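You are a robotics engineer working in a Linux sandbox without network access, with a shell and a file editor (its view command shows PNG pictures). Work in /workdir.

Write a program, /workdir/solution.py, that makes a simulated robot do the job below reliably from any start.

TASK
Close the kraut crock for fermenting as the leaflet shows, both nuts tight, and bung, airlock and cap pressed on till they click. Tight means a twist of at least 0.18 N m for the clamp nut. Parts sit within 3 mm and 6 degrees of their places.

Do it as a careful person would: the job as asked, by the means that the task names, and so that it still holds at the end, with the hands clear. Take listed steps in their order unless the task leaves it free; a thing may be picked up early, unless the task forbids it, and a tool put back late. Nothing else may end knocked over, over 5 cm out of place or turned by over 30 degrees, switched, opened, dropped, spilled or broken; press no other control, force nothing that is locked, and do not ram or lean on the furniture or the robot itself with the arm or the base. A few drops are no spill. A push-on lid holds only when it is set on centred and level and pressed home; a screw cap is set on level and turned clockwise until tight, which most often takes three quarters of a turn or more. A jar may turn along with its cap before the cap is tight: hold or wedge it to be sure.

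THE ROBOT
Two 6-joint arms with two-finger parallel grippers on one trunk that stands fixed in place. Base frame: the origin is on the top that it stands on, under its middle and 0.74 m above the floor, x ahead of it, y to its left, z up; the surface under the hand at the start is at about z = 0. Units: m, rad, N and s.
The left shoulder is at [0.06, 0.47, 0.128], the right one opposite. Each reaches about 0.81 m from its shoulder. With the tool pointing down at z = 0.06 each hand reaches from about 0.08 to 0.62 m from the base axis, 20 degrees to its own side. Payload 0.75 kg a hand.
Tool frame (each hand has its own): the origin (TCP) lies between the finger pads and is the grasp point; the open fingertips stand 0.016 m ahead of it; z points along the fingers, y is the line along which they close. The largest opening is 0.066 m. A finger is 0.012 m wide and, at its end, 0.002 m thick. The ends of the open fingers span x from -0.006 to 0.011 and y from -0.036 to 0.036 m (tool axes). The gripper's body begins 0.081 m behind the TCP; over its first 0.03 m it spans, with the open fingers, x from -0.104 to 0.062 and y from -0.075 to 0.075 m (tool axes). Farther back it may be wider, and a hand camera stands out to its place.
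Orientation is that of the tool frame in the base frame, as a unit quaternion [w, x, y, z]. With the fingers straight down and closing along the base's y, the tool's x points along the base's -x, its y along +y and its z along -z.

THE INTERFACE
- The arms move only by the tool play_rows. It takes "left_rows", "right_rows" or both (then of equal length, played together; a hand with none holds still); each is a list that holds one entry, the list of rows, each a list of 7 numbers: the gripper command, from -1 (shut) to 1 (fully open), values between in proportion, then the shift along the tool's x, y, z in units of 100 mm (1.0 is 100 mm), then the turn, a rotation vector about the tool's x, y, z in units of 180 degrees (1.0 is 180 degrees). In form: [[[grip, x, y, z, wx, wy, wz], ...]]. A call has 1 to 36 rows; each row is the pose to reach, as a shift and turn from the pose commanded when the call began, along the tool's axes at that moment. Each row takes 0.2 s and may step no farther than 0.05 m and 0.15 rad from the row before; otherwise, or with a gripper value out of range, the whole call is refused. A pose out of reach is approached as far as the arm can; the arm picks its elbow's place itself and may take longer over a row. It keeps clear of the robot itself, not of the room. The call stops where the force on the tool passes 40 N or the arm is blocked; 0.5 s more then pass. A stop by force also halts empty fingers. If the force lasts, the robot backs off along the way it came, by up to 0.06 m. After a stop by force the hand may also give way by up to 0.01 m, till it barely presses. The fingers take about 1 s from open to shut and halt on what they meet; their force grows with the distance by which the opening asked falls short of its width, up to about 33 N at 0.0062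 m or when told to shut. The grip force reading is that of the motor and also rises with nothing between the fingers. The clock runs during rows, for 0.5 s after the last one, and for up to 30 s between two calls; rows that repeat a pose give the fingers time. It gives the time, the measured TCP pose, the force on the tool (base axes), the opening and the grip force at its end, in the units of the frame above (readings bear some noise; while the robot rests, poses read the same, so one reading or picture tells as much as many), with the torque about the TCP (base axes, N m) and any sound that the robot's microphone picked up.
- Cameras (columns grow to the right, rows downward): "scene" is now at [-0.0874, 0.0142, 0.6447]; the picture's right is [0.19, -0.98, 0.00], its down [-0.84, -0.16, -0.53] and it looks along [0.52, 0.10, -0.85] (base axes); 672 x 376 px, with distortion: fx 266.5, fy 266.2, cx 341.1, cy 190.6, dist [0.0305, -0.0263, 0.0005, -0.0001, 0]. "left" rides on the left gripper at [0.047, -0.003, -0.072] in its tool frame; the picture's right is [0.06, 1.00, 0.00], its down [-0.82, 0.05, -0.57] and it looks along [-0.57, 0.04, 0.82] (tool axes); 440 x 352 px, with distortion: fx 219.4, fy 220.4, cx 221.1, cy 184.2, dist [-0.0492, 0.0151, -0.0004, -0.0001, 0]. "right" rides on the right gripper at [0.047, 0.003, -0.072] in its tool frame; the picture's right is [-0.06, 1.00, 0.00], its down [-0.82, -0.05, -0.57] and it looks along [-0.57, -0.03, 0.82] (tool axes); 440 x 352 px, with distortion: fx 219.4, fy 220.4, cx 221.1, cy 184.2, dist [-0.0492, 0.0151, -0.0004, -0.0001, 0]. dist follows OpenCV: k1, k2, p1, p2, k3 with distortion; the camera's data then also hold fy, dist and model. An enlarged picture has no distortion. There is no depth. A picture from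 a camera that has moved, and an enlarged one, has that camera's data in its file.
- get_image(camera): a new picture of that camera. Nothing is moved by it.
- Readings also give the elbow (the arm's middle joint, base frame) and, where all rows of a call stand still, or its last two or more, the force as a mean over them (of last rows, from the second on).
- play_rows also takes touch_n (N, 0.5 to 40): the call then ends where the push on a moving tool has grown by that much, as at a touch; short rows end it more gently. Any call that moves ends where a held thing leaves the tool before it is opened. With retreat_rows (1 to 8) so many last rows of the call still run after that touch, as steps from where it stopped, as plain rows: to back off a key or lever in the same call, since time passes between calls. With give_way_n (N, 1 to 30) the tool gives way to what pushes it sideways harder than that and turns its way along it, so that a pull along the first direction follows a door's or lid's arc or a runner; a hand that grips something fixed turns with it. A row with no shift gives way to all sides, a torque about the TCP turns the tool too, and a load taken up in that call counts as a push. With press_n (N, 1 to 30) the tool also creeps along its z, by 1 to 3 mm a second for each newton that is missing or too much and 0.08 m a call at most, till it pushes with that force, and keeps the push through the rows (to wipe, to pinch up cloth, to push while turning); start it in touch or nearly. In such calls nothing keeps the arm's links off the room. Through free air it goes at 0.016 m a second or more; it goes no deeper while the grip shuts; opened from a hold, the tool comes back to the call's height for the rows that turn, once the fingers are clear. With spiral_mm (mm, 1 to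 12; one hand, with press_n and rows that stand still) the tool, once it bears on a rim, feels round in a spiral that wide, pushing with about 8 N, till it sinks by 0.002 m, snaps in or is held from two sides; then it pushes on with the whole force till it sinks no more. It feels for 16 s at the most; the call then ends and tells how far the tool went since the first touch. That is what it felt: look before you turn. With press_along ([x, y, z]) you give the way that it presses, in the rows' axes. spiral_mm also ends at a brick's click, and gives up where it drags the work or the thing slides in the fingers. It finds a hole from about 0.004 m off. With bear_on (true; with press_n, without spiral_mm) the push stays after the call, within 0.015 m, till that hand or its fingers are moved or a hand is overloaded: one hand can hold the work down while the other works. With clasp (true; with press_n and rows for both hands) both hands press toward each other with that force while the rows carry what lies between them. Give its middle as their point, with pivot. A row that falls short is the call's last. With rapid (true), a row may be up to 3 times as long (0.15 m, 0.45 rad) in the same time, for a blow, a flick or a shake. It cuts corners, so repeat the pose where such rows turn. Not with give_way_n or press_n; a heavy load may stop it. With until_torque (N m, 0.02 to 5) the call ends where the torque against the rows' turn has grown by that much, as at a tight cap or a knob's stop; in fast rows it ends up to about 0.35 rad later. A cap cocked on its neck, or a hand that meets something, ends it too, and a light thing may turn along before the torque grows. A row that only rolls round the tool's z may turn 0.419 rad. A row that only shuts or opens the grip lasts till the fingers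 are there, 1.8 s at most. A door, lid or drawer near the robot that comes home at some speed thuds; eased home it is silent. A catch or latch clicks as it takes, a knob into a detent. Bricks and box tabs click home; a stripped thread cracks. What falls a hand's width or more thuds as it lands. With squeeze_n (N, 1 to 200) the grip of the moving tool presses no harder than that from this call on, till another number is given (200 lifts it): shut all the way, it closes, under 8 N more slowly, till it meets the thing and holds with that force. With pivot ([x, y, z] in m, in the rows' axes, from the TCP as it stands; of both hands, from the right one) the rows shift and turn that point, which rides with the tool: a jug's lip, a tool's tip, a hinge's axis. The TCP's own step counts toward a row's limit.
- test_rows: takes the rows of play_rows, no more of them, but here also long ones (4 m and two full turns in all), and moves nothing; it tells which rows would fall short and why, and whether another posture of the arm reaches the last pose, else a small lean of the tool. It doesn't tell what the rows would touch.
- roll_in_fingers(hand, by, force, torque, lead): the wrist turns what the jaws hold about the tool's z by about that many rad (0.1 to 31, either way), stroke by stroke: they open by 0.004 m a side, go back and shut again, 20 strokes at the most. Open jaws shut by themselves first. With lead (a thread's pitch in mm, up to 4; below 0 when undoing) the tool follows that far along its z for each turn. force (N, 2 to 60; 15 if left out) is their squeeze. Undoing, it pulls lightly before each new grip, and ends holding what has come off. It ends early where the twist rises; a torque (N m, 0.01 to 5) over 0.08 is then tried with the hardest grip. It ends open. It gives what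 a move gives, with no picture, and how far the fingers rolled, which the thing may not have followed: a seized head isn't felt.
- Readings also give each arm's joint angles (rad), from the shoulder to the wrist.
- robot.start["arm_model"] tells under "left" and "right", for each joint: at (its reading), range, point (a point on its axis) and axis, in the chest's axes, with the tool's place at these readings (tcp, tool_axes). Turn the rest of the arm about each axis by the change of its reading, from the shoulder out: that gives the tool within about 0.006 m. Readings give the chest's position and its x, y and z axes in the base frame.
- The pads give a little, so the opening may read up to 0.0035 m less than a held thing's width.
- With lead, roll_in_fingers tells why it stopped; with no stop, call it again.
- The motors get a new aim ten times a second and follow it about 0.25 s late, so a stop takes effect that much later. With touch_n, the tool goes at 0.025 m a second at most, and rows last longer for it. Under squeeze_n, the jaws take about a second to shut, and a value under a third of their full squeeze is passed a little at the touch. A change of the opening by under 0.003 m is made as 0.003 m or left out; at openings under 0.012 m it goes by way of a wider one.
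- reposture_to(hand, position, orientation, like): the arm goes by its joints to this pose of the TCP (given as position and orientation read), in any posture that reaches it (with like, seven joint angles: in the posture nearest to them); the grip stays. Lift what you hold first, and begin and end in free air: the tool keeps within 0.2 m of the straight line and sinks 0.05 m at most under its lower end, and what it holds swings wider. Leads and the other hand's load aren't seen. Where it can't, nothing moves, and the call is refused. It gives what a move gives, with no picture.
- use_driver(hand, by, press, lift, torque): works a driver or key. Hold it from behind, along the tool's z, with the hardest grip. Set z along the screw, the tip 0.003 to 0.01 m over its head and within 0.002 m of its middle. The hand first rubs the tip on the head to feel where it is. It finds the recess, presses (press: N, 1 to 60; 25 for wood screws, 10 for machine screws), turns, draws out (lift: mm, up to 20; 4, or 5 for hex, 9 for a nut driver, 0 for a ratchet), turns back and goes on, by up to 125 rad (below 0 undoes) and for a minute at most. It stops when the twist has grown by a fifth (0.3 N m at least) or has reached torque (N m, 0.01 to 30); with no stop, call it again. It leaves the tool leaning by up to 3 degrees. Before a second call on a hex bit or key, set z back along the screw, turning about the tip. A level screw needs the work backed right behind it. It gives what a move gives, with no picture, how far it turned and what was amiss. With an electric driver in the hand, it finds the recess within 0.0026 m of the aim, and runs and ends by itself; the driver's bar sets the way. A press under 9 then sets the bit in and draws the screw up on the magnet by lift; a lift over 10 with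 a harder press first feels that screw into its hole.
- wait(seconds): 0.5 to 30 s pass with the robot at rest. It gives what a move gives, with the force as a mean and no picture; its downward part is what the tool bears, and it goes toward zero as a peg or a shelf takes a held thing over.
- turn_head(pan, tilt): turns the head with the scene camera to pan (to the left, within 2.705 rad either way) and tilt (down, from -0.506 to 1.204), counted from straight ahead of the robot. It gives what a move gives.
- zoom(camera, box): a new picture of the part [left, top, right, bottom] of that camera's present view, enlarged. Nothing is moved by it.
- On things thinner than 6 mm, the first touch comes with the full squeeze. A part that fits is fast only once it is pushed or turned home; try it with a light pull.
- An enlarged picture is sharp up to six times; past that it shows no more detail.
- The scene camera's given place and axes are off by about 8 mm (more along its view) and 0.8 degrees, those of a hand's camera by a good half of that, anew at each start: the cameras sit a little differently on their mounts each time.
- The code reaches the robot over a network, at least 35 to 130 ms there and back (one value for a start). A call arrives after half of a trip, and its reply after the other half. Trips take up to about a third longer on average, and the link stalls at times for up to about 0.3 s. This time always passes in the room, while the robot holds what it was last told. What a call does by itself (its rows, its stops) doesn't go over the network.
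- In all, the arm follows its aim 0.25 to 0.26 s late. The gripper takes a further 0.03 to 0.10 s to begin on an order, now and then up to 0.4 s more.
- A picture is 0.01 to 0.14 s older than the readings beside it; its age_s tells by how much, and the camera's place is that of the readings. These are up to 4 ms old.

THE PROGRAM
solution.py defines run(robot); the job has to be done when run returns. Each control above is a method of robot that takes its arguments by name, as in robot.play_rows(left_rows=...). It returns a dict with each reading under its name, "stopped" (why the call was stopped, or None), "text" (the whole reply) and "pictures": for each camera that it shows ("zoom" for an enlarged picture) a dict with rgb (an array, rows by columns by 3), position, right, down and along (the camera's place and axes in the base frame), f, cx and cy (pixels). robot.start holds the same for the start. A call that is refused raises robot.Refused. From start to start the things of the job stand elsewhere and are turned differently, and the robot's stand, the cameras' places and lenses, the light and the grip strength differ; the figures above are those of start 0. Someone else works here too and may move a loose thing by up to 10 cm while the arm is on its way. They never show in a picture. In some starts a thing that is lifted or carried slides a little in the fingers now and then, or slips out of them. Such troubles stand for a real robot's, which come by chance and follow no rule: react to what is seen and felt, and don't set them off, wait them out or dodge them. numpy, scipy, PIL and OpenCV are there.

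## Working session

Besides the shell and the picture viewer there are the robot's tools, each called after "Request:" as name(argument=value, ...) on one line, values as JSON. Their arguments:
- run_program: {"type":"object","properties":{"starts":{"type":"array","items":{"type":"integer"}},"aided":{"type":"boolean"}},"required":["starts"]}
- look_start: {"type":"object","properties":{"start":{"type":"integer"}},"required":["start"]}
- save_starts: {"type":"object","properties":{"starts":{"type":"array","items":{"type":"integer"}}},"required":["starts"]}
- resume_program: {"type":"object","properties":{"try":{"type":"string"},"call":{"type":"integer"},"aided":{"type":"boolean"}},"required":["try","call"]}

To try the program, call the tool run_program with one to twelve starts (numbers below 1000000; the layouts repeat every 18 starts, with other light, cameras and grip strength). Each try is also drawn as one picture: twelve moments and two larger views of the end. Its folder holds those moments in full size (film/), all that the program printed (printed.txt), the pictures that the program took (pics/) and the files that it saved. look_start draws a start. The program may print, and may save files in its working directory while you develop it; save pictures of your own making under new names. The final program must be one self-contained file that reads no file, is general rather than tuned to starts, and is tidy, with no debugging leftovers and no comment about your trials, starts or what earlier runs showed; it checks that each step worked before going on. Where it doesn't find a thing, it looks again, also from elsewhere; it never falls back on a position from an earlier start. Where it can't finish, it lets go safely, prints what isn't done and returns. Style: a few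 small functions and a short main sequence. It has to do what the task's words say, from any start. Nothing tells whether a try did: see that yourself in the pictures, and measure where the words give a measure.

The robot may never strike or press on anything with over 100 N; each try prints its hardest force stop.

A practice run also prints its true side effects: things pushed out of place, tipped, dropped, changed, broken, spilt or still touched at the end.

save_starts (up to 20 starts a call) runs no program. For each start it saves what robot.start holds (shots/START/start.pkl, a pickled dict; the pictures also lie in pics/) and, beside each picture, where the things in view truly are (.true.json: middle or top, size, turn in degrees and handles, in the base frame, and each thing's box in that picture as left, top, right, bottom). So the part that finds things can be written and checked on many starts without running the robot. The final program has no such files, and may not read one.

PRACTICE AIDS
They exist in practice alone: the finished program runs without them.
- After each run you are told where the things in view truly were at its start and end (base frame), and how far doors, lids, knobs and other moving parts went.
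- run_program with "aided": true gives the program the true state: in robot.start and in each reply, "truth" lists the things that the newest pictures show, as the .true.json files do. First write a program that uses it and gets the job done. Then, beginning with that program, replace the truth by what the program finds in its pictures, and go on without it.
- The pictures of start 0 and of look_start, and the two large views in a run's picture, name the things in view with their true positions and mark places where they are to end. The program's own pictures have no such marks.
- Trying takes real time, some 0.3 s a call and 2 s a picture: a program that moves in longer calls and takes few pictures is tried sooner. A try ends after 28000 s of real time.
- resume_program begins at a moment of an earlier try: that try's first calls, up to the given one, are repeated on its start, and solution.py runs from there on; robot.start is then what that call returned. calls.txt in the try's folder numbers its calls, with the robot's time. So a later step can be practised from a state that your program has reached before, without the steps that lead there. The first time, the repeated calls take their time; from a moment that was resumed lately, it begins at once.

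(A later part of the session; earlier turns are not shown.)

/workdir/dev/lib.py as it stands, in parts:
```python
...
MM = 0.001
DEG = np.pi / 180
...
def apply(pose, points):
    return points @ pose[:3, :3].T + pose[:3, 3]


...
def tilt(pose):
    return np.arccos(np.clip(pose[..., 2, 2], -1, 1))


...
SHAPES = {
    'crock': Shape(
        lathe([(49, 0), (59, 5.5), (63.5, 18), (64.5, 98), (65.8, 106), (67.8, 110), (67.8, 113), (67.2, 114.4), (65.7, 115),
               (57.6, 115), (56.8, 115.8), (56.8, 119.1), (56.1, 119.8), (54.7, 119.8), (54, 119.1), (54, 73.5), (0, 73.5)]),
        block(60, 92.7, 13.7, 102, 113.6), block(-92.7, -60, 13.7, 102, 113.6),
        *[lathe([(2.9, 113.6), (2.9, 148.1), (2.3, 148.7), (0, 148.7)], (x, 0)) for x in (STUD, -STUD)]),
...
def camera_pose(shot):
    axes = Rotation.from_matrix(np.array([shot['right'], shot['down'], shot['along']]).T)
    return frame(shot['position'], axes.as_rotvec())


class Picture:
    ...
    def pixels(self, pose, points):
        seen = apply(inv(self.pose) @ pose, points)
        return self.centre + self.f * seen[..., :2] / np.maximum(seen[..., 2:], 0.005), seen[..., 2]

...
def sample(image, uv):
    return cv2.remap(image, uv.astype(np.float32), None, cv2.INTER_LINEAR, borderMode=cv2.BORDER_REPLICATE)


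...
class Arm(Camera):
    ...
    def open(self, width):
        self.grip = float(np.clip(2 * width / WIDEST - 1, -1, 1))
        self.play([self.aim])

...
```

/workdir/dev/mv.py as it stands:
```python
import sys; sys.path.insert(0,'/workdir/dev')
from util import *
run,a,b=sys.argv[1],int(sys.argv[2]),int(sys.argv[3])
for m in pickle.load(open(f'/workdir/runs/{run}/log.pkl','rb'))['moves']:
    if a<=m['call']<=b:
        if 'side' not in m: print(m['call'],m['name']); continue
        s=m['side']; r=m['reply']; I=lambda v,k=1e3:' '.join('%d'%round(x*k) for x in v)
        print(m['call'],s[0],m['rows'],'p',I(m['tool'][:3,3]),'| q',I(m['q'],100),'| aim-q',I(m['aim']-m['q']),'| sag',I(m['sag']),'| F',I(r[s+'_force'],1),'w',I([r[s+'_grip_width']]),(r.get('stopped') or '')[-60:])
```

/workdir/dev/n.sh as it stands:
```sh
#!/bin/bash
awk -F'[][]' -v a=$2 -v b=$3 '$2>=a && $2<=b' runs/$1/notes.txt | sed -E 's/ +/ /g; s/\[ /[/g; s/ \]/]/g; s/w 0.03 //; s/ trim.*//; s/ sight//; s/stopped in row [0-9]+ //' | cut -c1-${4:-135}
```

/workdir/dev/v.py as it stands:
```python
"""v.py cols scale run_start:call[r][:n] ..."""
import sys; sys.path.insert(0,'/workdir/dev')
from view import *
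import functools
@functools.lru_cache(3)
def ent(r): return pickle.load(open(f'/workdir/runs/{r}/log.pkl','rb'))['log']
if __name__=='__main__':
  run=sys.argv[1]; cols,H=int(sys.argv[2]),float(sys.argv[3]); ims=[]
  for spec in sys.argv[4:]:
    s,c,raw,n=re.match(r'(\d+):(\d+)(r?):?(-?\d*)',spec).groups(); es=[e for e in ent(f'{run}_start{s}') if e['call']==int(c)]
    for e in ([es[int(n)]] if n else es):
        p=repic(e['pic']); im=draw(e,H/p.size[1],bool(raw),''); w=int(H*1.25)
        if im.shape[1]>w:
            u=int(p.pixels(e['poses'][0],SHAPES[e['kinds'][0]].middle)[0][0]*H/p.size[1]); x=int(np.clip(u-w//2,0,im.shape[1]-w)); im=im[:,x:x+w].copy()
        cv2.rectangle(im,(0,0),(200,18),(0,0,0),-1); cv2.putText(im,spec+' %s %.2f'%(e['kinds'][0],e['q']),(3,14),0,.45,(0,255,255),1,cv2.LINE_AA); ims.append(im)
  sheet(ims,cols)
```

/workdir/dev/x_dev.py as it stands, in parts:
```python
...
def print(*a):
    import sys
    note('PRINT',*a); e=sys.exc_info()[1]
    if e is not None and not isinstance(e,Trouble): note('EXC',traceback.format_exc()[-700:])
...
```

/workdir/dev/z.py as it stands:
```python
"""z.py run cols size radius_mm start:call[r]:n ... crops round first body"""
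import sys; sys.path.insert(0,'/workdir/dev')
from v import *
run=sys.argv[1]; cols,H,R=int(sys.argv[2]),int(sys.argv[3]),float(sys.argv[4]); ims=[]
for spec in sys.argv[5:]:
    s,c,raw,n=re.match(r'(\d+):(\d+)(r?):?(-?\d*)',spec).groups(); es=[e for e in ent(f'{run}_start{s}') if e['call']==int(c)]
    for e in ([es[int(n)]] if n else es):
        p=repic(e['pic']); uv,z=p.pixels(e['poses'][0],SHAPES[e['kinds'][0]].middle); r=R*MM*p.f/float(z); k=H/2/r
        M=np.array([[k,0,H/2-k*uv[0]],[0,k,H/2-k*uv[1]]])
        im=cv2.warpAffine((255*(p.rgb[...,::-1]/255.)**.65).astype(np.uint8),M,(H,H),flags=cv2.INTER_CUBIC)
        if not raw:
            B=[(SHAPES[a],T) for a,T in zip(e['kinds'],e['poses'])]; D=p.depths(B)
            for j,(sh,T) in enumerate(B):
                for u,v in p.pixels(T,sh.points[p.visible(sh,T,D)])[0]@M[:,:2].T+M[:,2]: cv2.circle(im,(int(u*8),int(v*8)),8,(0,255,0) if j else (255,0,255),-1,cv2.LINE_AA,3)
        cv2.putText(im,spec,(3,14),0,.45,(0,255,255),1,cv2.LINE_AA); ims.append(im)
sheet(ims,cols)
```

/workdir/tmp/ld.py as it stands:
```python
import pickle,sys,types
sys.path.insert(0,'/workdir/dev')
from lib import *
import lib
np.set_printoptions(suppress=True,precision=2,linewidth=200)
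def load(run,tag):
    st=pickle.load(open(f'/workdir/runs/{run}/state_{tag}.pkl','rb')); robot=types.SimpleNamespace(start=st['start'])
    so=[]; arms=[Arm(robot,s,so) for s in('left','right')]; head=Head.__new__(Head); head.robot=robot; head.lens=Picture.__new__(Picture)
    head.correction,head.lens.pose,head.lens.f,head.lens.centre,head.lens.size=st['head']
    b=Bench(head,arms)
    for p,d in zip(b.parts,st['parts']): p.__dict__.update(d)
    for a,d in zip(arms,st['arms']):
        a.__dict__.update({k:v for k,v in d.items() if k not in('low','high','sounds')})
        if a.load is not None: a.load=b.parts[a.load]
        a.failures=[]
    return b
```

View /workdir/runs/040_start124/film.png

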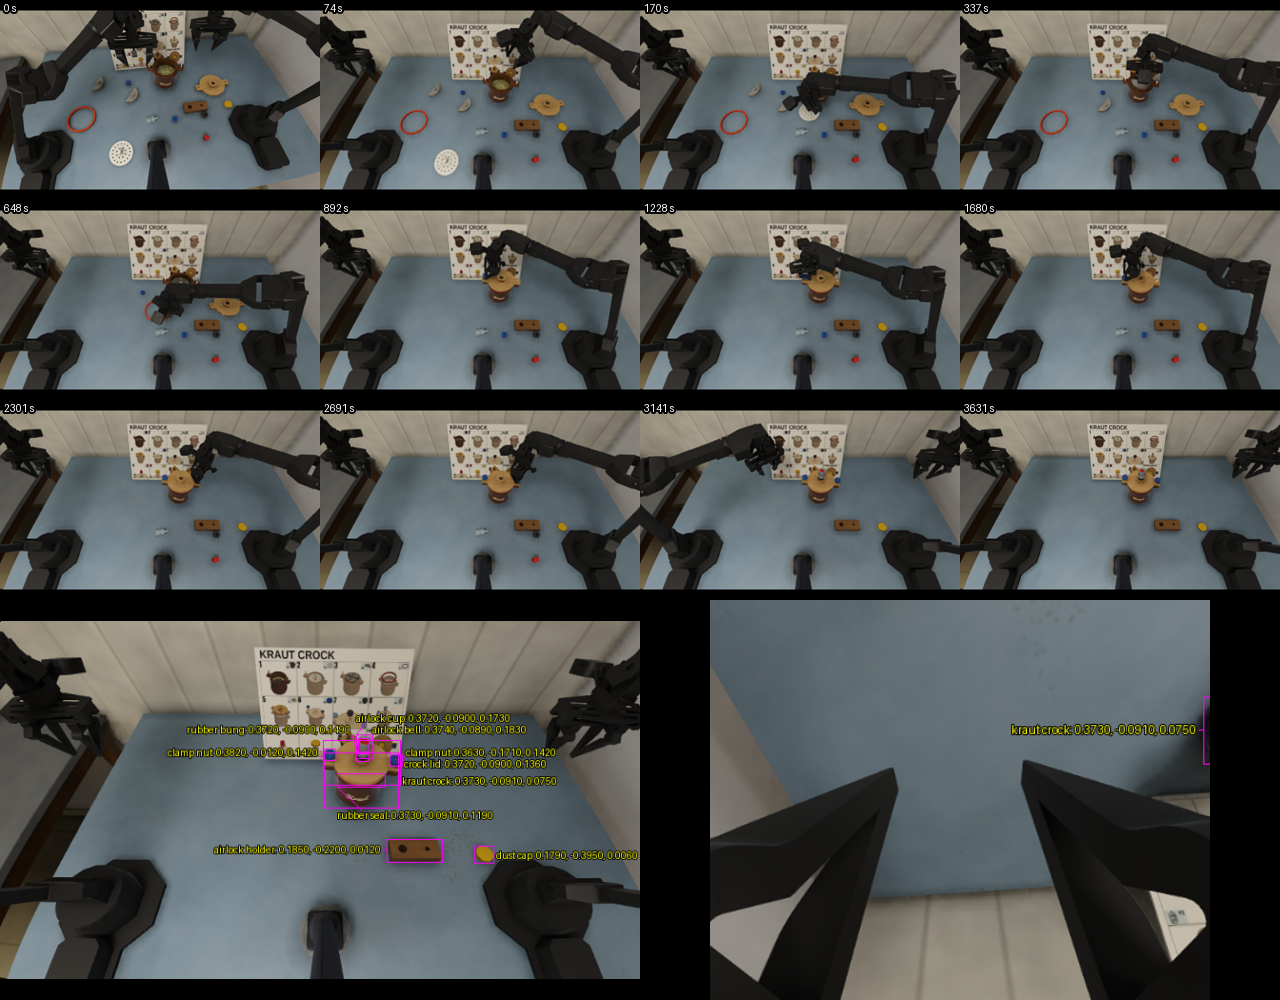

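```bash
cd /workdir && ls runs/040_start124/pics | tail -8; cat runs/040_start124/pics/$(ls runs/040_start124/pics | grep json | tail -1); sed -n 1680,1690p runs/040_start124/calls.txt | cut -c1-200; cat dev/view.py
```

```text
976_zoom.json
976_zoom.png
977_zoom.json
977_zoom.png
989_zoom.json
989_zoom.png
990_zoom.json
990_zoom.png
{"position": [-0.0847, -0.0, 0.6459], "right": [0.0002, -1.0, 0.0], "down": [-0.8418, -0.0002, -0.5397], "along": [0.5397, 0.0001, -0.8418], "f": 1062.6, "cx": 253.7, "cy": 365.3, "age_s": 0.065}1680 2999.5 s play_rows
1681 3000.3 s reposture_to
1682 3000.3 s zoom
1683 3002.3 s zoom
1684 3002.4 s zoom
1685 3002.5 s zoom
1686 3002.6 s zoom
1687 3003.0 s zoom
1688 3005.1 s zoom
1689 3005.2 s zoom
1690 3005.2 s zoom
"""view.py run cols scale call[r][:n] ... : overlays of logged measurements (n: index among that call's entries)"""
import sys; sys.path.insert(0,'/workdir/dev')
from util import *
import os,re
def entries(run): return pickle.load(open(glob.glob(f'/workdir/runs/{run}*/log.pkl')[0],'rb'))['log']
def draw(e,scale,raw=False,label=''):
    pic=repic(e['pic']); im=cv2.resize((255*(pic.rgb[...,::-1]/255.)**.7).astype(np.uint8),None,fx=scale,fy=scale,interpolation=cv2.INTER_CUBIC if scale>1 else cv2.INTER_AREA)
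    bodies=[(SHAPES[k],p) for k,p in zip(e['kinds'],e['poses'])]; D=pic.depths(bodies)
    for n,(sh,T) in enumerate([] if raw else bodies):
        for u,v in (pic.pixels(T,sh.points[pic.visible(sh,T,D)])[0]+.5)*scale-.5: cv2.circle(im,(int(round(u*8)),int(round(v*8))),5,(255,0,255) if n==0 else (0,255,0),-1,cv2.LINE_AA,3)
    cv2.putText(im,label+' %s %.2f'%(e['kinds'][0],e['q']),(3,14),0,.45,(0,255,255),1,cv2.LINE_AA); return im
def sheet(ims,cols):
    h=max(i.shape[0] for i in ims); w=max(i.shape[1] for i in ims); out=np.zeros((h*-(-len(ims)//cols),w*cols,3),np.uint8)
    for n,i in enumerate(ims): out[n//cols*h:n//cols*h+i.shape[0],n%cols*w:n%cols*w+i.shape[1]]=i
    cv2.imwrite('/workdir/tmp/a.png',out)
if __name__=='__main__':
    if os.path.exists('/workdir/tmp/a.png'): os.remove('/workdir/tmp/a.png')
    run,cols,scale=sys.argv[1],int(sys.argv[2]),float(sys.argv[3]); L=entries(run); ims=[]
    for spec in sys.argv[4:]:
        c,raw,n=re.match(r'(\d+)(r?):?(\d*)',spec).groups(); es=[e for e in L if e['call']==int(c)]
        ims+=[draw(e,scale,bool(raw),spec) for e in ([es[int(n)]] if n else es)]
    sheet(ims,cols)
```

```bash
cd /workdir && python3 - <<'E'
import sys,json; sys.path.insert(0,'tmp')
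from ld import *
b=load('040_start124','bell')
import glob
fs=sorted(glob.glob('runs/040_start124/pics/*zoom.json'),key=lambda f:int(f.split('/')[-1].split('_')[0]))
fs=[f for f in fs if 1680<int(f.split('/')[-1].split('_')[0])<1690]
out=[]
for f in fs:
    j=json.load(open(f)); j['rgb']=cv2.imread(f[:-4]+'png')[...,::-1]
    p=Picture(j,b.head.correction@camera_pose(j)); print(f,p.f,p.centre,p.size)
    out.append(p)
# top view at z=0.014, 1mm/px*3
ims=[]
for side,p in ((1,out[-3]),(-1,out[-1])):
  for h in (0.0,0.02):
    g=np.dstack(np.meshgrid(0.06+np.arange(200,-200,-.8)*MM,side*0.47+np.arange(200,-200,-.8)*MM,indexing='ij'))
    uv=p.pixels(np.eye(4),np.dstack([g,g[...,0]*0+h]))[0]
    im=(255*(sample(p.rgb,uv)[...,::-1]/255.)**.45).astype(np.uint8).copy()
    for r in (75,100,125): cv2.circle(im,(250,250),int(r/.8),(0,255,0),1)
    ims.append(im)
cv2.imwrite('tmp/a.png',np.vstack([np.hstack(ims[:2]),np.hstack(ims[2:])]))
E
```

```text
runs/040_start124/pics/1683_zoom.json 257.5 [223.7 200. ] [440 351]
runs/040_start124/pics/1684_zoom.json 1018.5 [190.9 390.3] [672 378]
runs/040_start124/pics/1687_zoom.json 257.5 [223.8 200. ] [440 351]
runs/040_start124/pics/1688_zoom.json 1028.2 [191.1 381.2] [672 378]
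```

View /workdir/tmp/a.png

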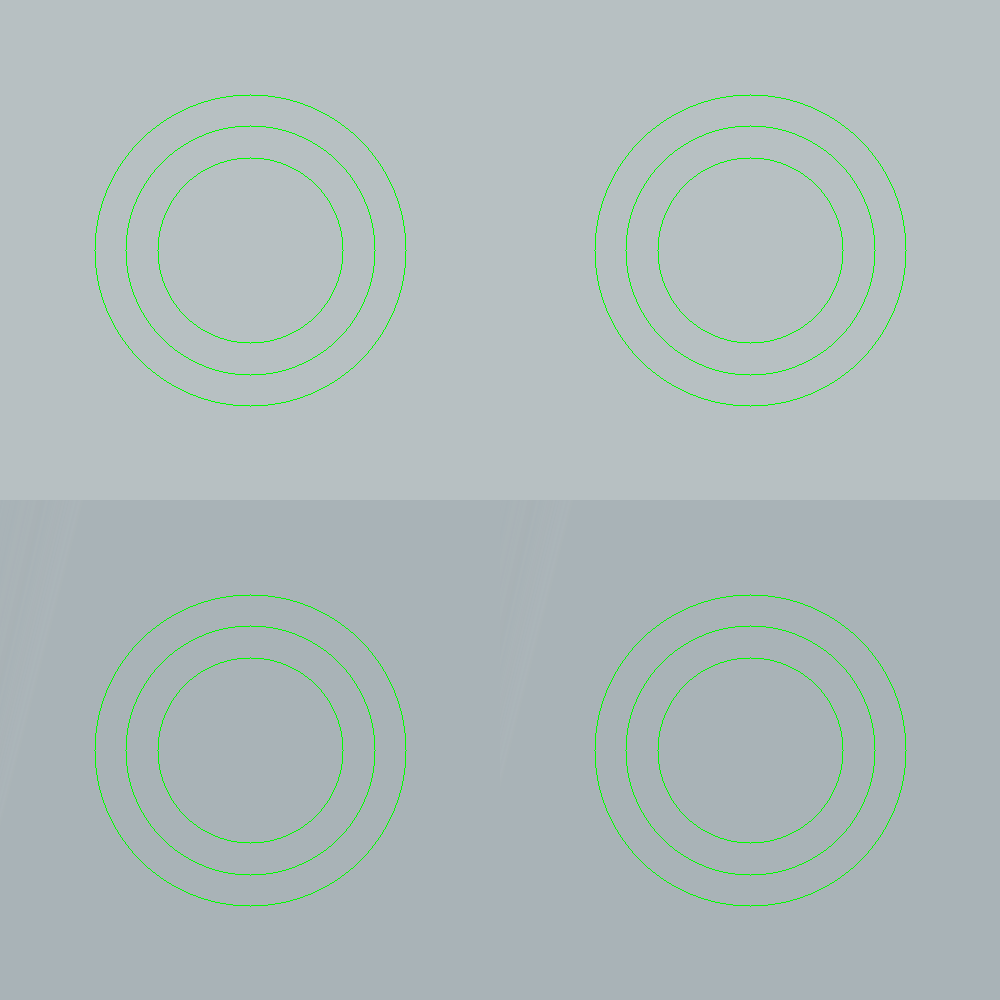

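```bash
cd /workdir && cat > tmp/base.py <<'E'
import sys,json; sys.path.insert(0,'tmp')
from ld import *
import glob
ims=[]
for run in sys.argv[1:]:
  b=load(run,'ready')
  fs=sorted(glob.glob(f'runs/{run}/pics/*zoom.json'),key=lambda f:int(f.split('/')[-1].split('_')[0]))
  out=[]
  for f in fs:
    j=json.load(open(f))
    if j['position'][2]>.6 and 440<j['f']<560:
        j['rgb']=cv2.imread(f[:-4]+'png')[...,::-1]
        out.append(Picture(j,b.head.correction@camera_pose(j)))
  print(len(out))
  row=[]
  for side,p in ((1,out[-3]),(-1,out[-1])):
    h=0.0
    g=np.dstack(np.meshgrid(0.06+np.arange(200,-200,-.8)*MM,side*0.47+np.arange(200,-200,-.8)*MM,indexing='ij'))
    uv=p.pixels(np.eye(4),np.dstack([g,g[...,0]*0+h]))[0]
    im=(255*(sample(p.rgb,uv)[...,::-1]/255.)**.45).astype(np.uint8).copy()
    for r in (75,100,125): cv2.circle(im,(250,250),int(r/.8),(0,255,0),1)
    row.append(im)
  ims.append(np.hstack(row))
cv2.imwrite('tmp/a.png',np.vstack(ims))
E
python3 tmp/base.py 040_start124 040_start116
```

```text
124
116
```

View /workdir/tmp/a.png

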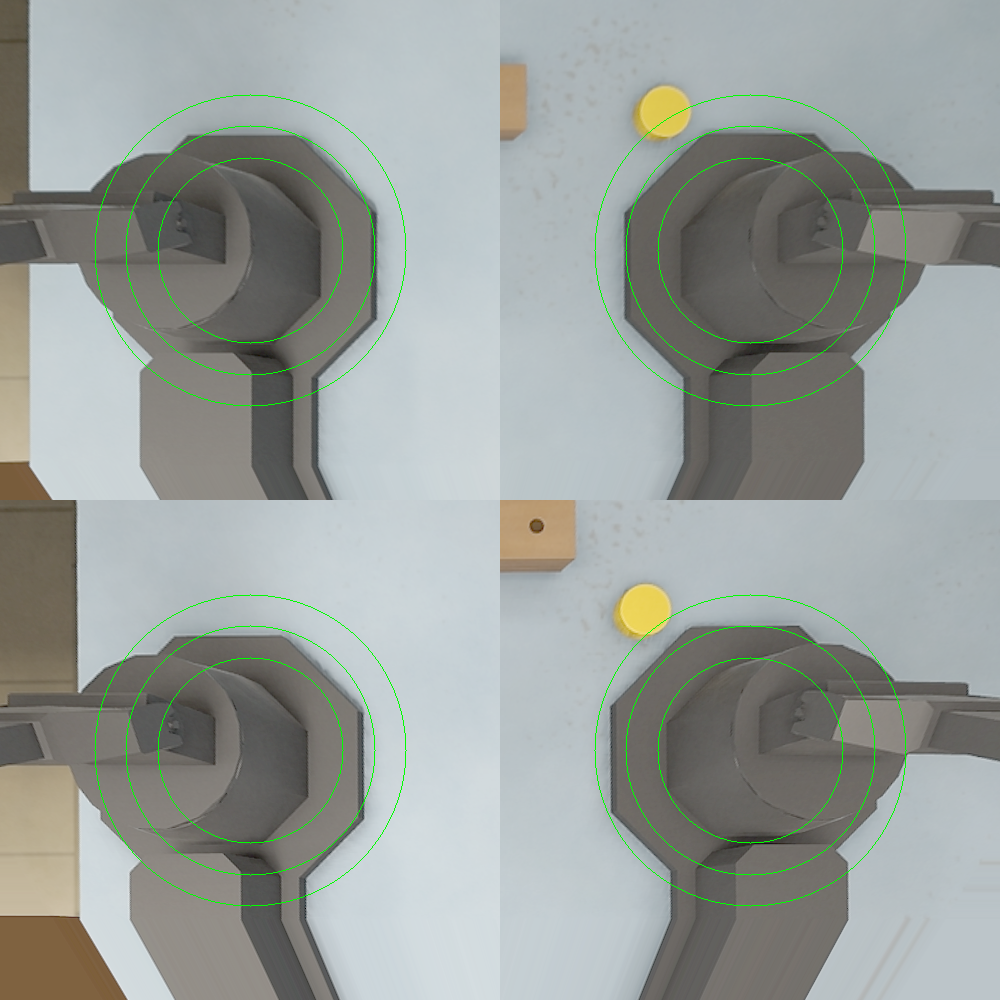

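```bash
cd /workdir && dev/n.sh 040_start116 1620 1860 170; python3 - <<'E'
import pickle,numpy as np,sys
sys.path.insert(0,'dev')
from lib import *
np.set_printoptions(suppress=True,precision=1,linewidth=200)
L=pickle.load(open('runs/040_start116/log.pkl','rb'))['log']
for l in L:
    if l['kinds'][0]=='bell' and (1772<l['call']<1875):
        T=l['poses'][0]
        print(l['call'],l['tag'],round(l['q'],2),apply(T,SHAPES['bell'].middle)*1e3,'tilt %.0f'%(tilt(T)/DEG))
E
```

```text
[1632] picked bung right cost 0.5 lean 10 w 26.5 [-0.3 -0.6 0.4 -0.2 0.1 0.1]
[1636] bung r 0.83 0.89 own 0.44/0.54 [0.1 -1.3 180.2] mis [0.9 30.9 0.7]
[1639] bung r 0.79 0.87 own 0.65/0.26 [-0.7 -1.9 168.8] mis [1.9 19.5 0.4]
[1645] bung r 0.76 0.87 own 0.63/0.26 [0.9 -0.5 163.3] mis [0.2 14. 0.5]
[1649] bung r 0.84 0.89 own 0.71/0.00 [0.5 -0.6 150.9] mis [0.2 1.6 0.8]
[1655] bung r 0.89 0.88 own 0.88/0.86 [0.9 -0.8 149.4] mis [0.2 0.2 0.5]
[1661] bung r 0.86 0.9 own 0.88/1.00 [0.9 -0.8 149.4] mis [0.2 0.2 0.6]
[1666] press 0 [-0.2 0.5 -1.8] Fz 6.0
[1667] press 6 [-0.5 -0.3 -3.4] Fz 15.0
[1668] press 12 [-0.9 -0.6 -3.9] Fz 25.5
[1669] press 18 [-0.9 -0.6 -3.9] Fz 22.4
[1670] STOP (right hand): the force on the tool passed its limit at 40 N (the readings are from after the
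[1676] bung r 0.87 0.9 own 0.88/1.00 [0.5 -0.7 149.4] mis [0.2 0.2 0.6]
[1682] bung r 0.87 0.9 own 0.89/0.88 [0.5 -0.7 149.4] mis [0.2 0.2 0.6]
[1687] press 0 [-0.1 0.8 -1.7] Fz 4.6
[1688] press 6 [-0.7 0.1 -3.5] Fz 10.9
[1689] press 12 [-0.8 0. -3.8] Fz 19.4
[1690] press 18 [-0.8 0. -3.9] Fz 26.7
[1691] SOUND heard: snap
[1691] STOP (right hand): the force on the tool passed its limit at 41 N (the readings are from after the
[1697] bung r 0.89 0.89 own 0.88/0.90 [0.7 -0.8 148.3] mis [0.2 -1. 0.3]
[1697] == saved bung 2115 s cpu 229
[1718] picked cup right cost 12.4 lean 20 w 31.6 [-0.2 -0.6 2.2 0.1 -0.9 0.3]
[1747] picked cup right cost 5.4 lean 49 w 31.8 [-1.5 -1.2 -0.1 -1.5 0.3 -0.5]
[1753] cup r 0.84 0.84 own 0.87/0.68 [5.7 1.2 210.1] mis [5.3 37.3 0.9]
[1756] cup r 0.9 0.84 own 0.86/0.70 [0.9 1.3 200.4] mis [1.7 27.6 0.2]
[1762] cup r 0.9 0.84 own 0.85/0.65 [1. -0.8 183.] mis [0.4 9.9 0.7]
[1763] press 0 [-0.2 0.3 1.] Fz 9.9
[1764] press 6 [-0.4 0.8 0.7] Fz 18.1
[1765] SOUND heard: snap
[1765] press 12 [-0.8 0.6 -0.2] Fz 28.9
[1772] cup r 0.92 0.87 own 0.93/0.77 [0.8 -0. 173.3] mis [0.7 0.1 0.5]
[1772] == saved cup 2225 s cpu 253
[1792] PRINT trying again: missed the bell
[1818] picked bell right cost 1.4 lean 19 w 20.2 [0.3 -0.5 1.3 -0.1 0.3 -0.2]
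[1821] STOP (right hand): the held thing left the tool
[1822] PRINT trying again: the arm was held up: (right hand): the held thing left the tool; the commanded pose is now the measured one
[1839] failed bell [4. 4. 122. 0. 29. 0. 17. 107. 1. 77. 222. 46. 35. 36. 16. 82.] [21. 4. 149. 0. 33. 0. 18. 199. 11. 121. 235. 47. 35. 36. 17. 135.]
[1839] PRINT trying again: the bell is not seen at the crock
[1855] failed bell [7. 5. 174. 0. 44. 0. 0. 88. 2. 86. 213. 47. 35. 27. 10. 85.] [35. 5. 179. 0. 46. 0. 2. 151. 12. 123. 225. 48. 35. 27. 16. 130.]
[1855] PRINT trying again: the bell is not seen at the crock
1785 m 1.0 [ 103.6 -173.7   16.9] tilt 0
1807 m 1.0 [  98.8 -169.2   17.2] tilt 0
1818 m 1.0 [  98.6 -171.4   62.2] tilt 0
1833 m 0.7 [398.2 -60.8 183.2] tilt 0
1833 m 0.77 [394.6 -59.7 187.2] tilt 0
1839 sight 0.67 [393.9 -62.1 183.1] tilt 0
1839 sight 0.81 [392.5 -62.  183.1] tilt 0
1848 m 0.65 [398.4 -60.8 183.2] tilt 0
1848 m 0.77 [394.8 -59.8 187.2] tilt 0
1855 sight 0.76 [393.3 -61.5 183.3] tilt 0
1855 sight 0.82 [394.8 -61.2 184.1] tilt 0
1865 m 0.7 [398.3 -60.8 183.2] tilt 0
1865 m 0.77 [394.6 -59.7 187.2] tilt 0
1871 sight 0.7 [391.4 -57.6 183.1] tilt 1
1871 sight 0.8 [390.4 -57.4 182.9] tilt 1
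```

```bash
cd /workdir && python3 dev/z.py 040 4 300 50 116:1785 116:1807 116:1818 116:1833r:0 116:1833:1 116:1839r 116:1839; python3 dev/mv.py 040_start116 1776 1826 | cut -c1-170
```

```text
1781 r 1 p 294 -454 244 | q 0 -39 190 0 164 -1 | aim-q 2 -21 -1 -3 0 5 | sag 3 1 4 3 -6 5 | F 7 0 1 w 34 
1783 play_rows
1784 r 27 p 105 -173 82 | q 117 -16 230 37 95 -146 | aim-q 3 -5 9 11 -5 -9 | sag 3 1 4 3 -6 5 | F 3 1 7 w 34 
1786 r 1 p 104 -173 81 | q 117 -16 230 37 94 -146 | aim-q 2 -4 6 10 -2 -9 | sag 2 -6 6 5 -2 0 | F 2 2 7 w 34 
1787 r 3 p 104 -175 66 | q 117 -14 233 40 89 -151 | aim-q -3 3 1 5 -2 -7 | sag 2 -6 6 5 -2 0 | F 0 2 6 w 34 
1788 r 3 p 105 -175 47 | q 117 -9 236 43 82 -155 | aim-q -1 2 2 9 0 -10 | sag 0 -5 4 3 1 -1 | F 0 3 7 w 34 
1789 r 15 p 104 -174 46 | q 117 -9 237 44 80 -158 | aim-q 1 -17 -1 0 -2 6 | sag 0 -4 3 4 3 -4 | F 1 5 -1 w 34 
1790 r 4 p 104 -174 42 | q 117 -8 237 45 80 -157 | aim-q 0 2 -2 -3 1 5 | sag 0 -4 3 4 3 -4 | F -1 1 5 w 34 
1791 r 2 p 103 -175 42 | q 117 -8 237 45 80 -157 | aim-q -1 -16 -4 2 1 -4 | sag 0 -4 3 4 3 -4 | F 0 5 -4 w 34 
1792 r 1 p 103 -174 43 | q 117 -8 237 45 80 -157 | aim-q 0 -12 -3 3 -1 -4 | sag 0 -4 3 4 3 -4 | F 3 3 -2 w 0 
1793 r 1 p 102 -175 44 | q 117 -8 237 44 81 -157 | aim-q -2 -12 -2 5 -6 -7 | sag 0 -4 3 4 3 -4 | F -2 -4 -3 w 8 
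1794 r 7 p 101 -178 94 | q 117 -20 230 38 99 -147 | aim-q 1 -21 -19 -2 7 7 | sag 0 -4 3 4 3 -4 | F 0 1 -9 w 8 
1796 play_rows
1797 r 27 p 293 -454 245 | q 0 -39 190 0 164 -1 | aim-q 3 -22 -14 -5 1 14 | sag 0 2 -2 3 2 0 | F 0 0 -9 w 8 
1798 reposture_to
1804 r 1 p 293 -454 247 | q 0 -39 189 0 164 1 | aim-q -3 -19 -10 3 0 -5 | sag 3 2 -2 1 -1 5 | F 5 -1 -2 w 34 
1806 r 14 p 111 -172 85 | q 116 -2 212 31 120 105 | aim-q 7 3 3 4 -2 4 | sag 3 2 -2 1 -1 5 | F 3 2 6 w 34 
1808 r 1 p 111 -172 85 | q 116 -2 212 31 120 105 | aim-q 7 3 1 4 -1 4 | sag 4 0 0 1 1 2 | F 3 1 7 w 34 
1809 r 4 p 105 -167 64 | q 118 4 214 32 113 104 | aim-q 6 -5 8 3 -8 -1 | sag 4 0 0 1 1 2 | F 2 2 6 w 34 
1810 r 3 p 105 -169 44 | q 118 7 218 33 106 101 | aim-q 2 -2 4 3 -5 -4 | sag 3 -4 4 0 0 3 | F 2 2 7 w 34 
1811 r 15 p 105 -170 41 | q 118 7 219 33 105 100 | aim-q 0 -19 -5 5 0 3 | sag 3 -4 4 -1 0 1 | F 1 3 -3 w 34 
1812 r 15 p 105 -169 41 | q 119 7 219 33 104 101 | aim-q 0 -21 -4 3 -1 -1 | sag 4 -4 2 -1 -1 2 | F 2 3 -3 w 34 
1813 r 4 p 105 -169 40 | q 119 7 219 33 104 100 | aim-q 0 1 -5 3 2 2 | sag 4 -4 2 -1 -1 2 | F 0 -1 6 w 34 
1814 r 4 p 104 -169 39 | q 119 8 219 33 104 100 | aim-q 0 0 -4 3 1 2 | sag 4 -4 2 -1 -1 2 | F -1 -2 2 w 34 
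1815 r 2 p 104 -169 39 | q 119 8 219 33 104 101 | aim-q 2 -20 -4 1 0 -3 | sag 4 -4 2 -1 -1 2 | F 2 2 -3 w 34 
1816 r 1 p 104 -169 39 | q 119 8 219 33 104 101 | aim-q 1 -20 -4 2 0 -4 | sag 4 -4 2 -1 -1 2 | F 4 5 0 w 20 
1817 r 6 p 104 -171 84 | q 119 -2 213 30 119 107 | aim-q 3 -29 -15 -1 5 7 | sag 4 -4 2 -1 -1 2 | F 0 -2 -10 w 20 
1820 play_rows
1821 play_rows
1822 reposture_to
1823 r 1 p 393 -67 254 | q 79 39 97 15 150 259 | aim-q 2 -24 -3 3 -6 0 | sag 4 0 0 1 -1 2 | F -6 -8 -8 w 0 
1824 r 1 p 393 -66 254 | q 79 39 97 15 150 259 | aim-q 2 -22 -7 1 -3 0 | sag 4 0 0 1 -1 2 | F 2 2 2 w 8 
1826 r 19 p 294 -454 248 | q 0 -39 189 0 164 0 | aim-q 1 -22 7 -3 0 -2 | sag 4 0 0 1 -1 2 | F 12 1 6 w 8 
```

View /workdir/tmp/a.png

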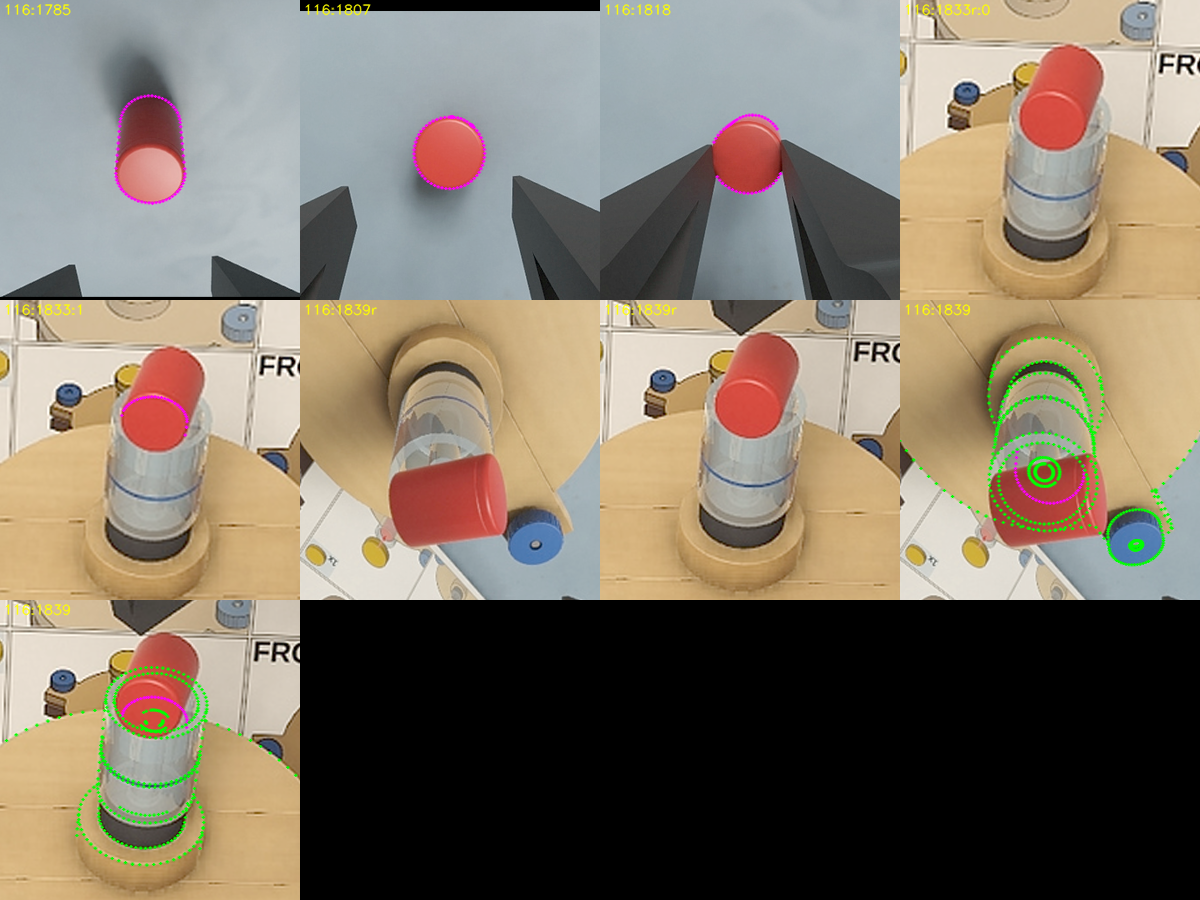

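```bash
cd /workdir && dev/n.sh 040_start113 630 800 150; echo ...; dev/n.sh 040_start113 1190 1660 150
```

```text
[631] seal r 0.71 0.69 own 0.77/0.73 [0.5 -0.6 119.5] mis [0.8 0.5 0.8]
[631] == saved seal 803 s cpu 113
[657] picked lid right cost 2.6 lean 30 w 43.4 [-0.4 -0.2 -1.3 0.3 0.1 -0.]
[662] lid r 0.76 0.79 own 0.76/0.92 [-1.7 0.7 175.1] mis [1.8 39.3 2.3]
[665] lid r 0.7 0.81 own 0.70/0.91 [-0.7 -1.9 165.7] mis [2. 29.9 0.6]
[672] lid r 0.75 0.78 own 0.75/0.93 [0.4 -0.4 164.1] mis [0.6 28.3 1.3]
[682] lid r 0.68 0.83 own 0.68/0.93 [0.5 0.5 152.7] mis [0.7 16.9 1.5]
[696] lid r 0.83 0.83 own 0.85/0.95 [0.6 0.7 136.4] mis [0.9 0.6 0.6]
[696] == saved lid 882 s cpu 127
[723] picked nut left cost 6.0 lean 40 w 26.6 [-0.3 0.7 1.5 1.3 -0.4 1.3]
[727] nut l 0.74 0.87 own 0.40/0.00 [80.3 1.8 171.4] mis [1.8 23.4 0.3]
[731] nut l 0.73 0.88 own 0.50/0.00 [81.3 0.8 165.1] mis [1.5 17.1 1.1]
[743] nut l 0.76 0.88 own 0.55/0.00 [81. -1.9 156.7] mis [2.2 8.7 0.6]
[746] nut l 0.76 0.86 own 0.57/0.00 [80.9 -0.5 164.4] mis [1. 16.4 1.5]
[749] nut l 0.75 0.87 own 0.54/0.00 [79. -0.4 163.] mis [1.1 15. 0.5]
[759] nut l 0.71 0.88 own 0.53/0.00 [78. 0.8 149.2] mis [2.2 1.2 1.3]
[766] nut l 0.85 0.87 own 0.99/1.00 [79.6 -0.9 148.9] mis [1. 0.9 0.7]
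[769] stroke left 7 45.0
[771] nut l 0.89 0.88 own 1.00/0.00 [79.4 -0.7 149.1] mis [0.9 1.1 0.4]
[782] h 141.6 turns 0.17 T 0.00
[784] nut l 0.78 0.88 own 0.89/0.00 [78.8 -0.4 149.1] mis [1.2 1.1 0.2]
[796] h 141.6 turns 0.34 T 0.12
[798] nut l 0.76 0.84 own 0.95/0.00 [78.7 -0.6 149.] mis [1.4 1. 0.3]
...
[1191] nut l 0.83 0.8 own 0.98/0.00 [78.7 0.1 143.4] mis [1.3 -4.6 0.6]
[1203] h 135.9 turns 5.67 T -0.11
[1205] nut l 0.85 0.81 own 0.93/0.00 [78.7 0.1 143.2] mis [1.3 -4.8 0.6]
[1215] h 135.8 turns 5.84 T -0.00
[1217] nut l 0.8 0.68 own 0.92/0.00 [78.2 0.4 143.2] mis [1.8 -4.8 0.3]
[1229] h 135.8 turns 5.90 T 0.03
[1231] nut l 0.75 0.67 own 0.84/0.00 [78.4 -0.2 142.8] mis [1.6 -5.2 0.8]
[1232] == saved run1 1603 s cpu 182
[1257] picked nut right cost 1.3 lean 19 w 26.6 [0.6 1. 0.2 -0. -0.1 -0.6]
[1261] nut r 0.44 0.6 own 0.97/0.16 [-81.8 -1. 171.1] mis [2.1 23.1 0.2]
[1264] nut r 0.49 0.59 own 0.96/0.25 [-78.7 -1.4 165.7] mis [1.9 17.7 1.1]
[1271] nut r 0.52 0.59 own 0.95/0.22 [-80.7 -0.6 159.2] mis [1. 11.2 0.2]
[1283] nut r 0.56 0.59 own 1.00/0.22 [-76.9 -1.2 156.1] mis [3.3 8.1 0.5]
[1286] nut r 0.57 0.59 own 1.00/0.20 [-76.6 -3.3 166.6] mis [4.7 18.6 0.6]
[1289] nut r 0.55 0.58 own 1.00/0.25 [-79.4 -1.1 161.6] mis [1.3 13.6 0.4]
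[1298] nut r 0.52 0.55 own 0.96/0.25 [-78.1 1.9 155.6] mis [2.7 7.6 0.4]
[1301] nut r 0.58 0.59 own 0.93/0.26 [-78.6 -0.4 169.8] mis [1.5 21.8 0.3]
[1304] nut r 0.57 0.58 own 0.96/0.33 [-80.1 1.1 163.] mis [1.1 15. 0.6]
[1315] nut r 0.52 0.55 own 0.93/0.16 [-79.9 0.6 153.2] mis [0.6 5.2 4.5]
[1321] nut r 0.6 0.56 own 0.96/0.10 [-82.3 1. 148.2] mis [2.5 0.2 0.9]
[1321] PRINT trying again: the nut does not sit right
[1337] nut r 0.56 0.55 own 0.95/0.22 [-82.6 2.9 149.] mis [3.9 1. 0.7]
[1354] picked nut right cost 1.5 lean 18 w 26.7 [0.9 -0.6 6.1 0.2 -0.6 -0.3]
[1361] nut r 0.54 0.57 own 0.90/0.24 [-78.6 -2.7 170.8] mis [3.1 22.8 0.4]
[1365] nut r 0.56 0.54 own 0.92/0.13 [-80.7 -0.1 165.3] mis [0.7 17.3 0.7]
[1375] nut r 0.56 0.58 own 0.89/0.27 [-76.8 -1.4 156.9] mis [3.5 8.9 0.8]
[1378] nut r 0.6 0.58 own 0.88/0.29 [-77.9 -2.2 165.1] mis [3. 17.1 0.5]
[1381] nut r 0.55 0.55 own 0.92/0.27 [-79.3 0.1 163.7] mis [0.7 15.7 0.6]
[1390] nut r 0.86 0.77 own 0.89/1.00 [-79.7 1.7 148.8] mis [1.7 0.8 0.7]
[1397] nut r 0.93 0.59 own 0.97/0.91 [-80.5 2.6 146.6] mis [2.7 -1.4 0.3]
[1397] PRINT trying again: the nut does not sit right
[1413] nut r 0.48 0.59 own 0.49/1.00 [-80.8 2.8 146.2] mis [2.9 -1.8 1.2]
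[1427] picked nut right cost 1.9 lean 20 w 26.9 [1.5 -1.8 4.2 0.5 -0.7 0.1]
[1431] nut r 0.58 0.54 own 0.96/0.27 [-79.2 -2.1 169.3] mis [2.3 21.3 0.1]
[1434] nut r 0.59 0.53 own 1.00/0.34 [-79. 1.3 161.7] mis [1.6 13.7 0.5]
[1441] nut r 0.6 0.53 own 0.97/0.34 [-80.9 -0.7 156.9] mis [1.1 8.9 0.5]
[1447] nut r 0.62 0.52 own 0.90/0.40 [-77.6 0. 153.9] mis [2.4 5.9 0.3]
[1450] nut r 0.61 0.53 own 0.80/0.42 [-78. 0.1 162.2] mis [2. 14.2 1.]
[1453] nut r 0.62 0.56 own 0.85/0.36 [-79.7 -1.1 165.] mis [1.1 17. 0.5]
[1464] nut r 0.66 0.54 own 0.85/0.31 [-78.3 -0.2 153.7] mis [1.7 5.7 0.4]
[1467] nut r 0.61 0.54 own 0.93/0.31 [-78.7 -0.7 164.3] mis [1.5 16.3 0.2]
[1470] nut r 0.6 0.54 own 0.90/0.37 [-78.4 -0.8 163.9] mis [1.8 15.9 0.7]
[1475] nut r 0.6 0.51 own 0.89/0.28 [-80.2 0.3 159.] mis [0.4 11. 0.4]
[1483] nut r 0.66 0.52 own 0.86/0.33 [-77.1 0.3 153.9] mis [3. 5.9 0.4]
[1486] nut r 0.64 0.57 own 0.96/0.41 [-75. 0.3 169.3] mis [5. 21.3 0.3]
[1490] nut r 0.64 0.53 own 0.90/0.42 [-81.9 0.2 162.2] mis [1.9 14.2 0.3]
[1497] nut r 0.64 0.53 own 0.97/0.19 [-80.4 -0.2 158.9] mis [0.4 10.9 0.3]
[1503] nut r 0.63 0.52 own 0.97/0.33 [-78.1 -0.3 154.3] mis [1.9 6.3 0.5]
[1504] PRINT trying again: the nut does not go in
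[1535] PRINT trying again: the nut lies otherwise than it seemed
[1562] picked nut right cost 1.9 lean 19 w 26.9 [-0.3 0.3 1.6 -0.5 0.6 0.1]
[1569] nut r 0.6 0.55 own 0.87/0.04 [-77.6 -2.4 168.] mis [3.3 20. 0.4]
[1572] nut r 0.61 0.55 own 0.93/0.09 [-78.6 0.3 163.] mis [1.4 15. 0.4]
[1583] nut r 0.57 0.49 own 0.94/0.00 [-77.2 -0.4 156.1] mis [2.8 8.1 0.3]
[1586] nut r 0.64 0.52 own 0.89/0.00 [-79.7 -0.2 166.4] mis [0.4 18.4 1.]
[1589] nut r 0.58 0.53 own 0.88/0.00 [-78.5 0.4 165.] mis [1.6 17. 0.6]
[1596] nut r 0.61 0.49 own 0.91/0.00 [-79.9 0.2 158.5] mis [0.2 10.5 0.4]
[1609] nut r 0.59 0.49 own 0.89/0.00 [-78.1 0.4 155.8] mis [2. 7.8 0.5]
[1612] nut r 0.66 0.53 own 0.88/0.00 [-81.4 1.2 166.] mis [1.9 18. 0.8]
[1614] nut r 0.77 0.53 own 0.92/0.25 [-81.3 1.2 165.2] mis [1.8 17.2 1.1]
[1620] nut r 0.69 0.5 own 0.90/0.00 [-80.8 0. 158.6] mis [0.8 10.6 0.6]
[1629] nut r 0.86 0.52 own 0.90/0.44 [-77.4 -0.4 153.4] mis [2.7 5.4 1.1]
[1632] nut r 0.9 0.51 own 0.88/0.20 [-75.8 -0.2 166.7] mis [4.2 18.7 1.6]
[1635] nut r 0.93 0.52 own 0.91/0.00 [-81.2 -1.3 161.2] mis [1.8 13.2 0.3]
[1648] nut r 0.94 0.48 own 0.93/0.19 [-78.5 0. 152.2] mis [1.5 4.2 0.6]
[1655] failed nut [5. 0. 120. 0. 0. 8. 59. 168. 4. 7.] [55. 4. 134. 0. 0. 36. 136. 232. 37. 34.]
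[1655] PRINT trying again: the nut is not seen at the crock
```

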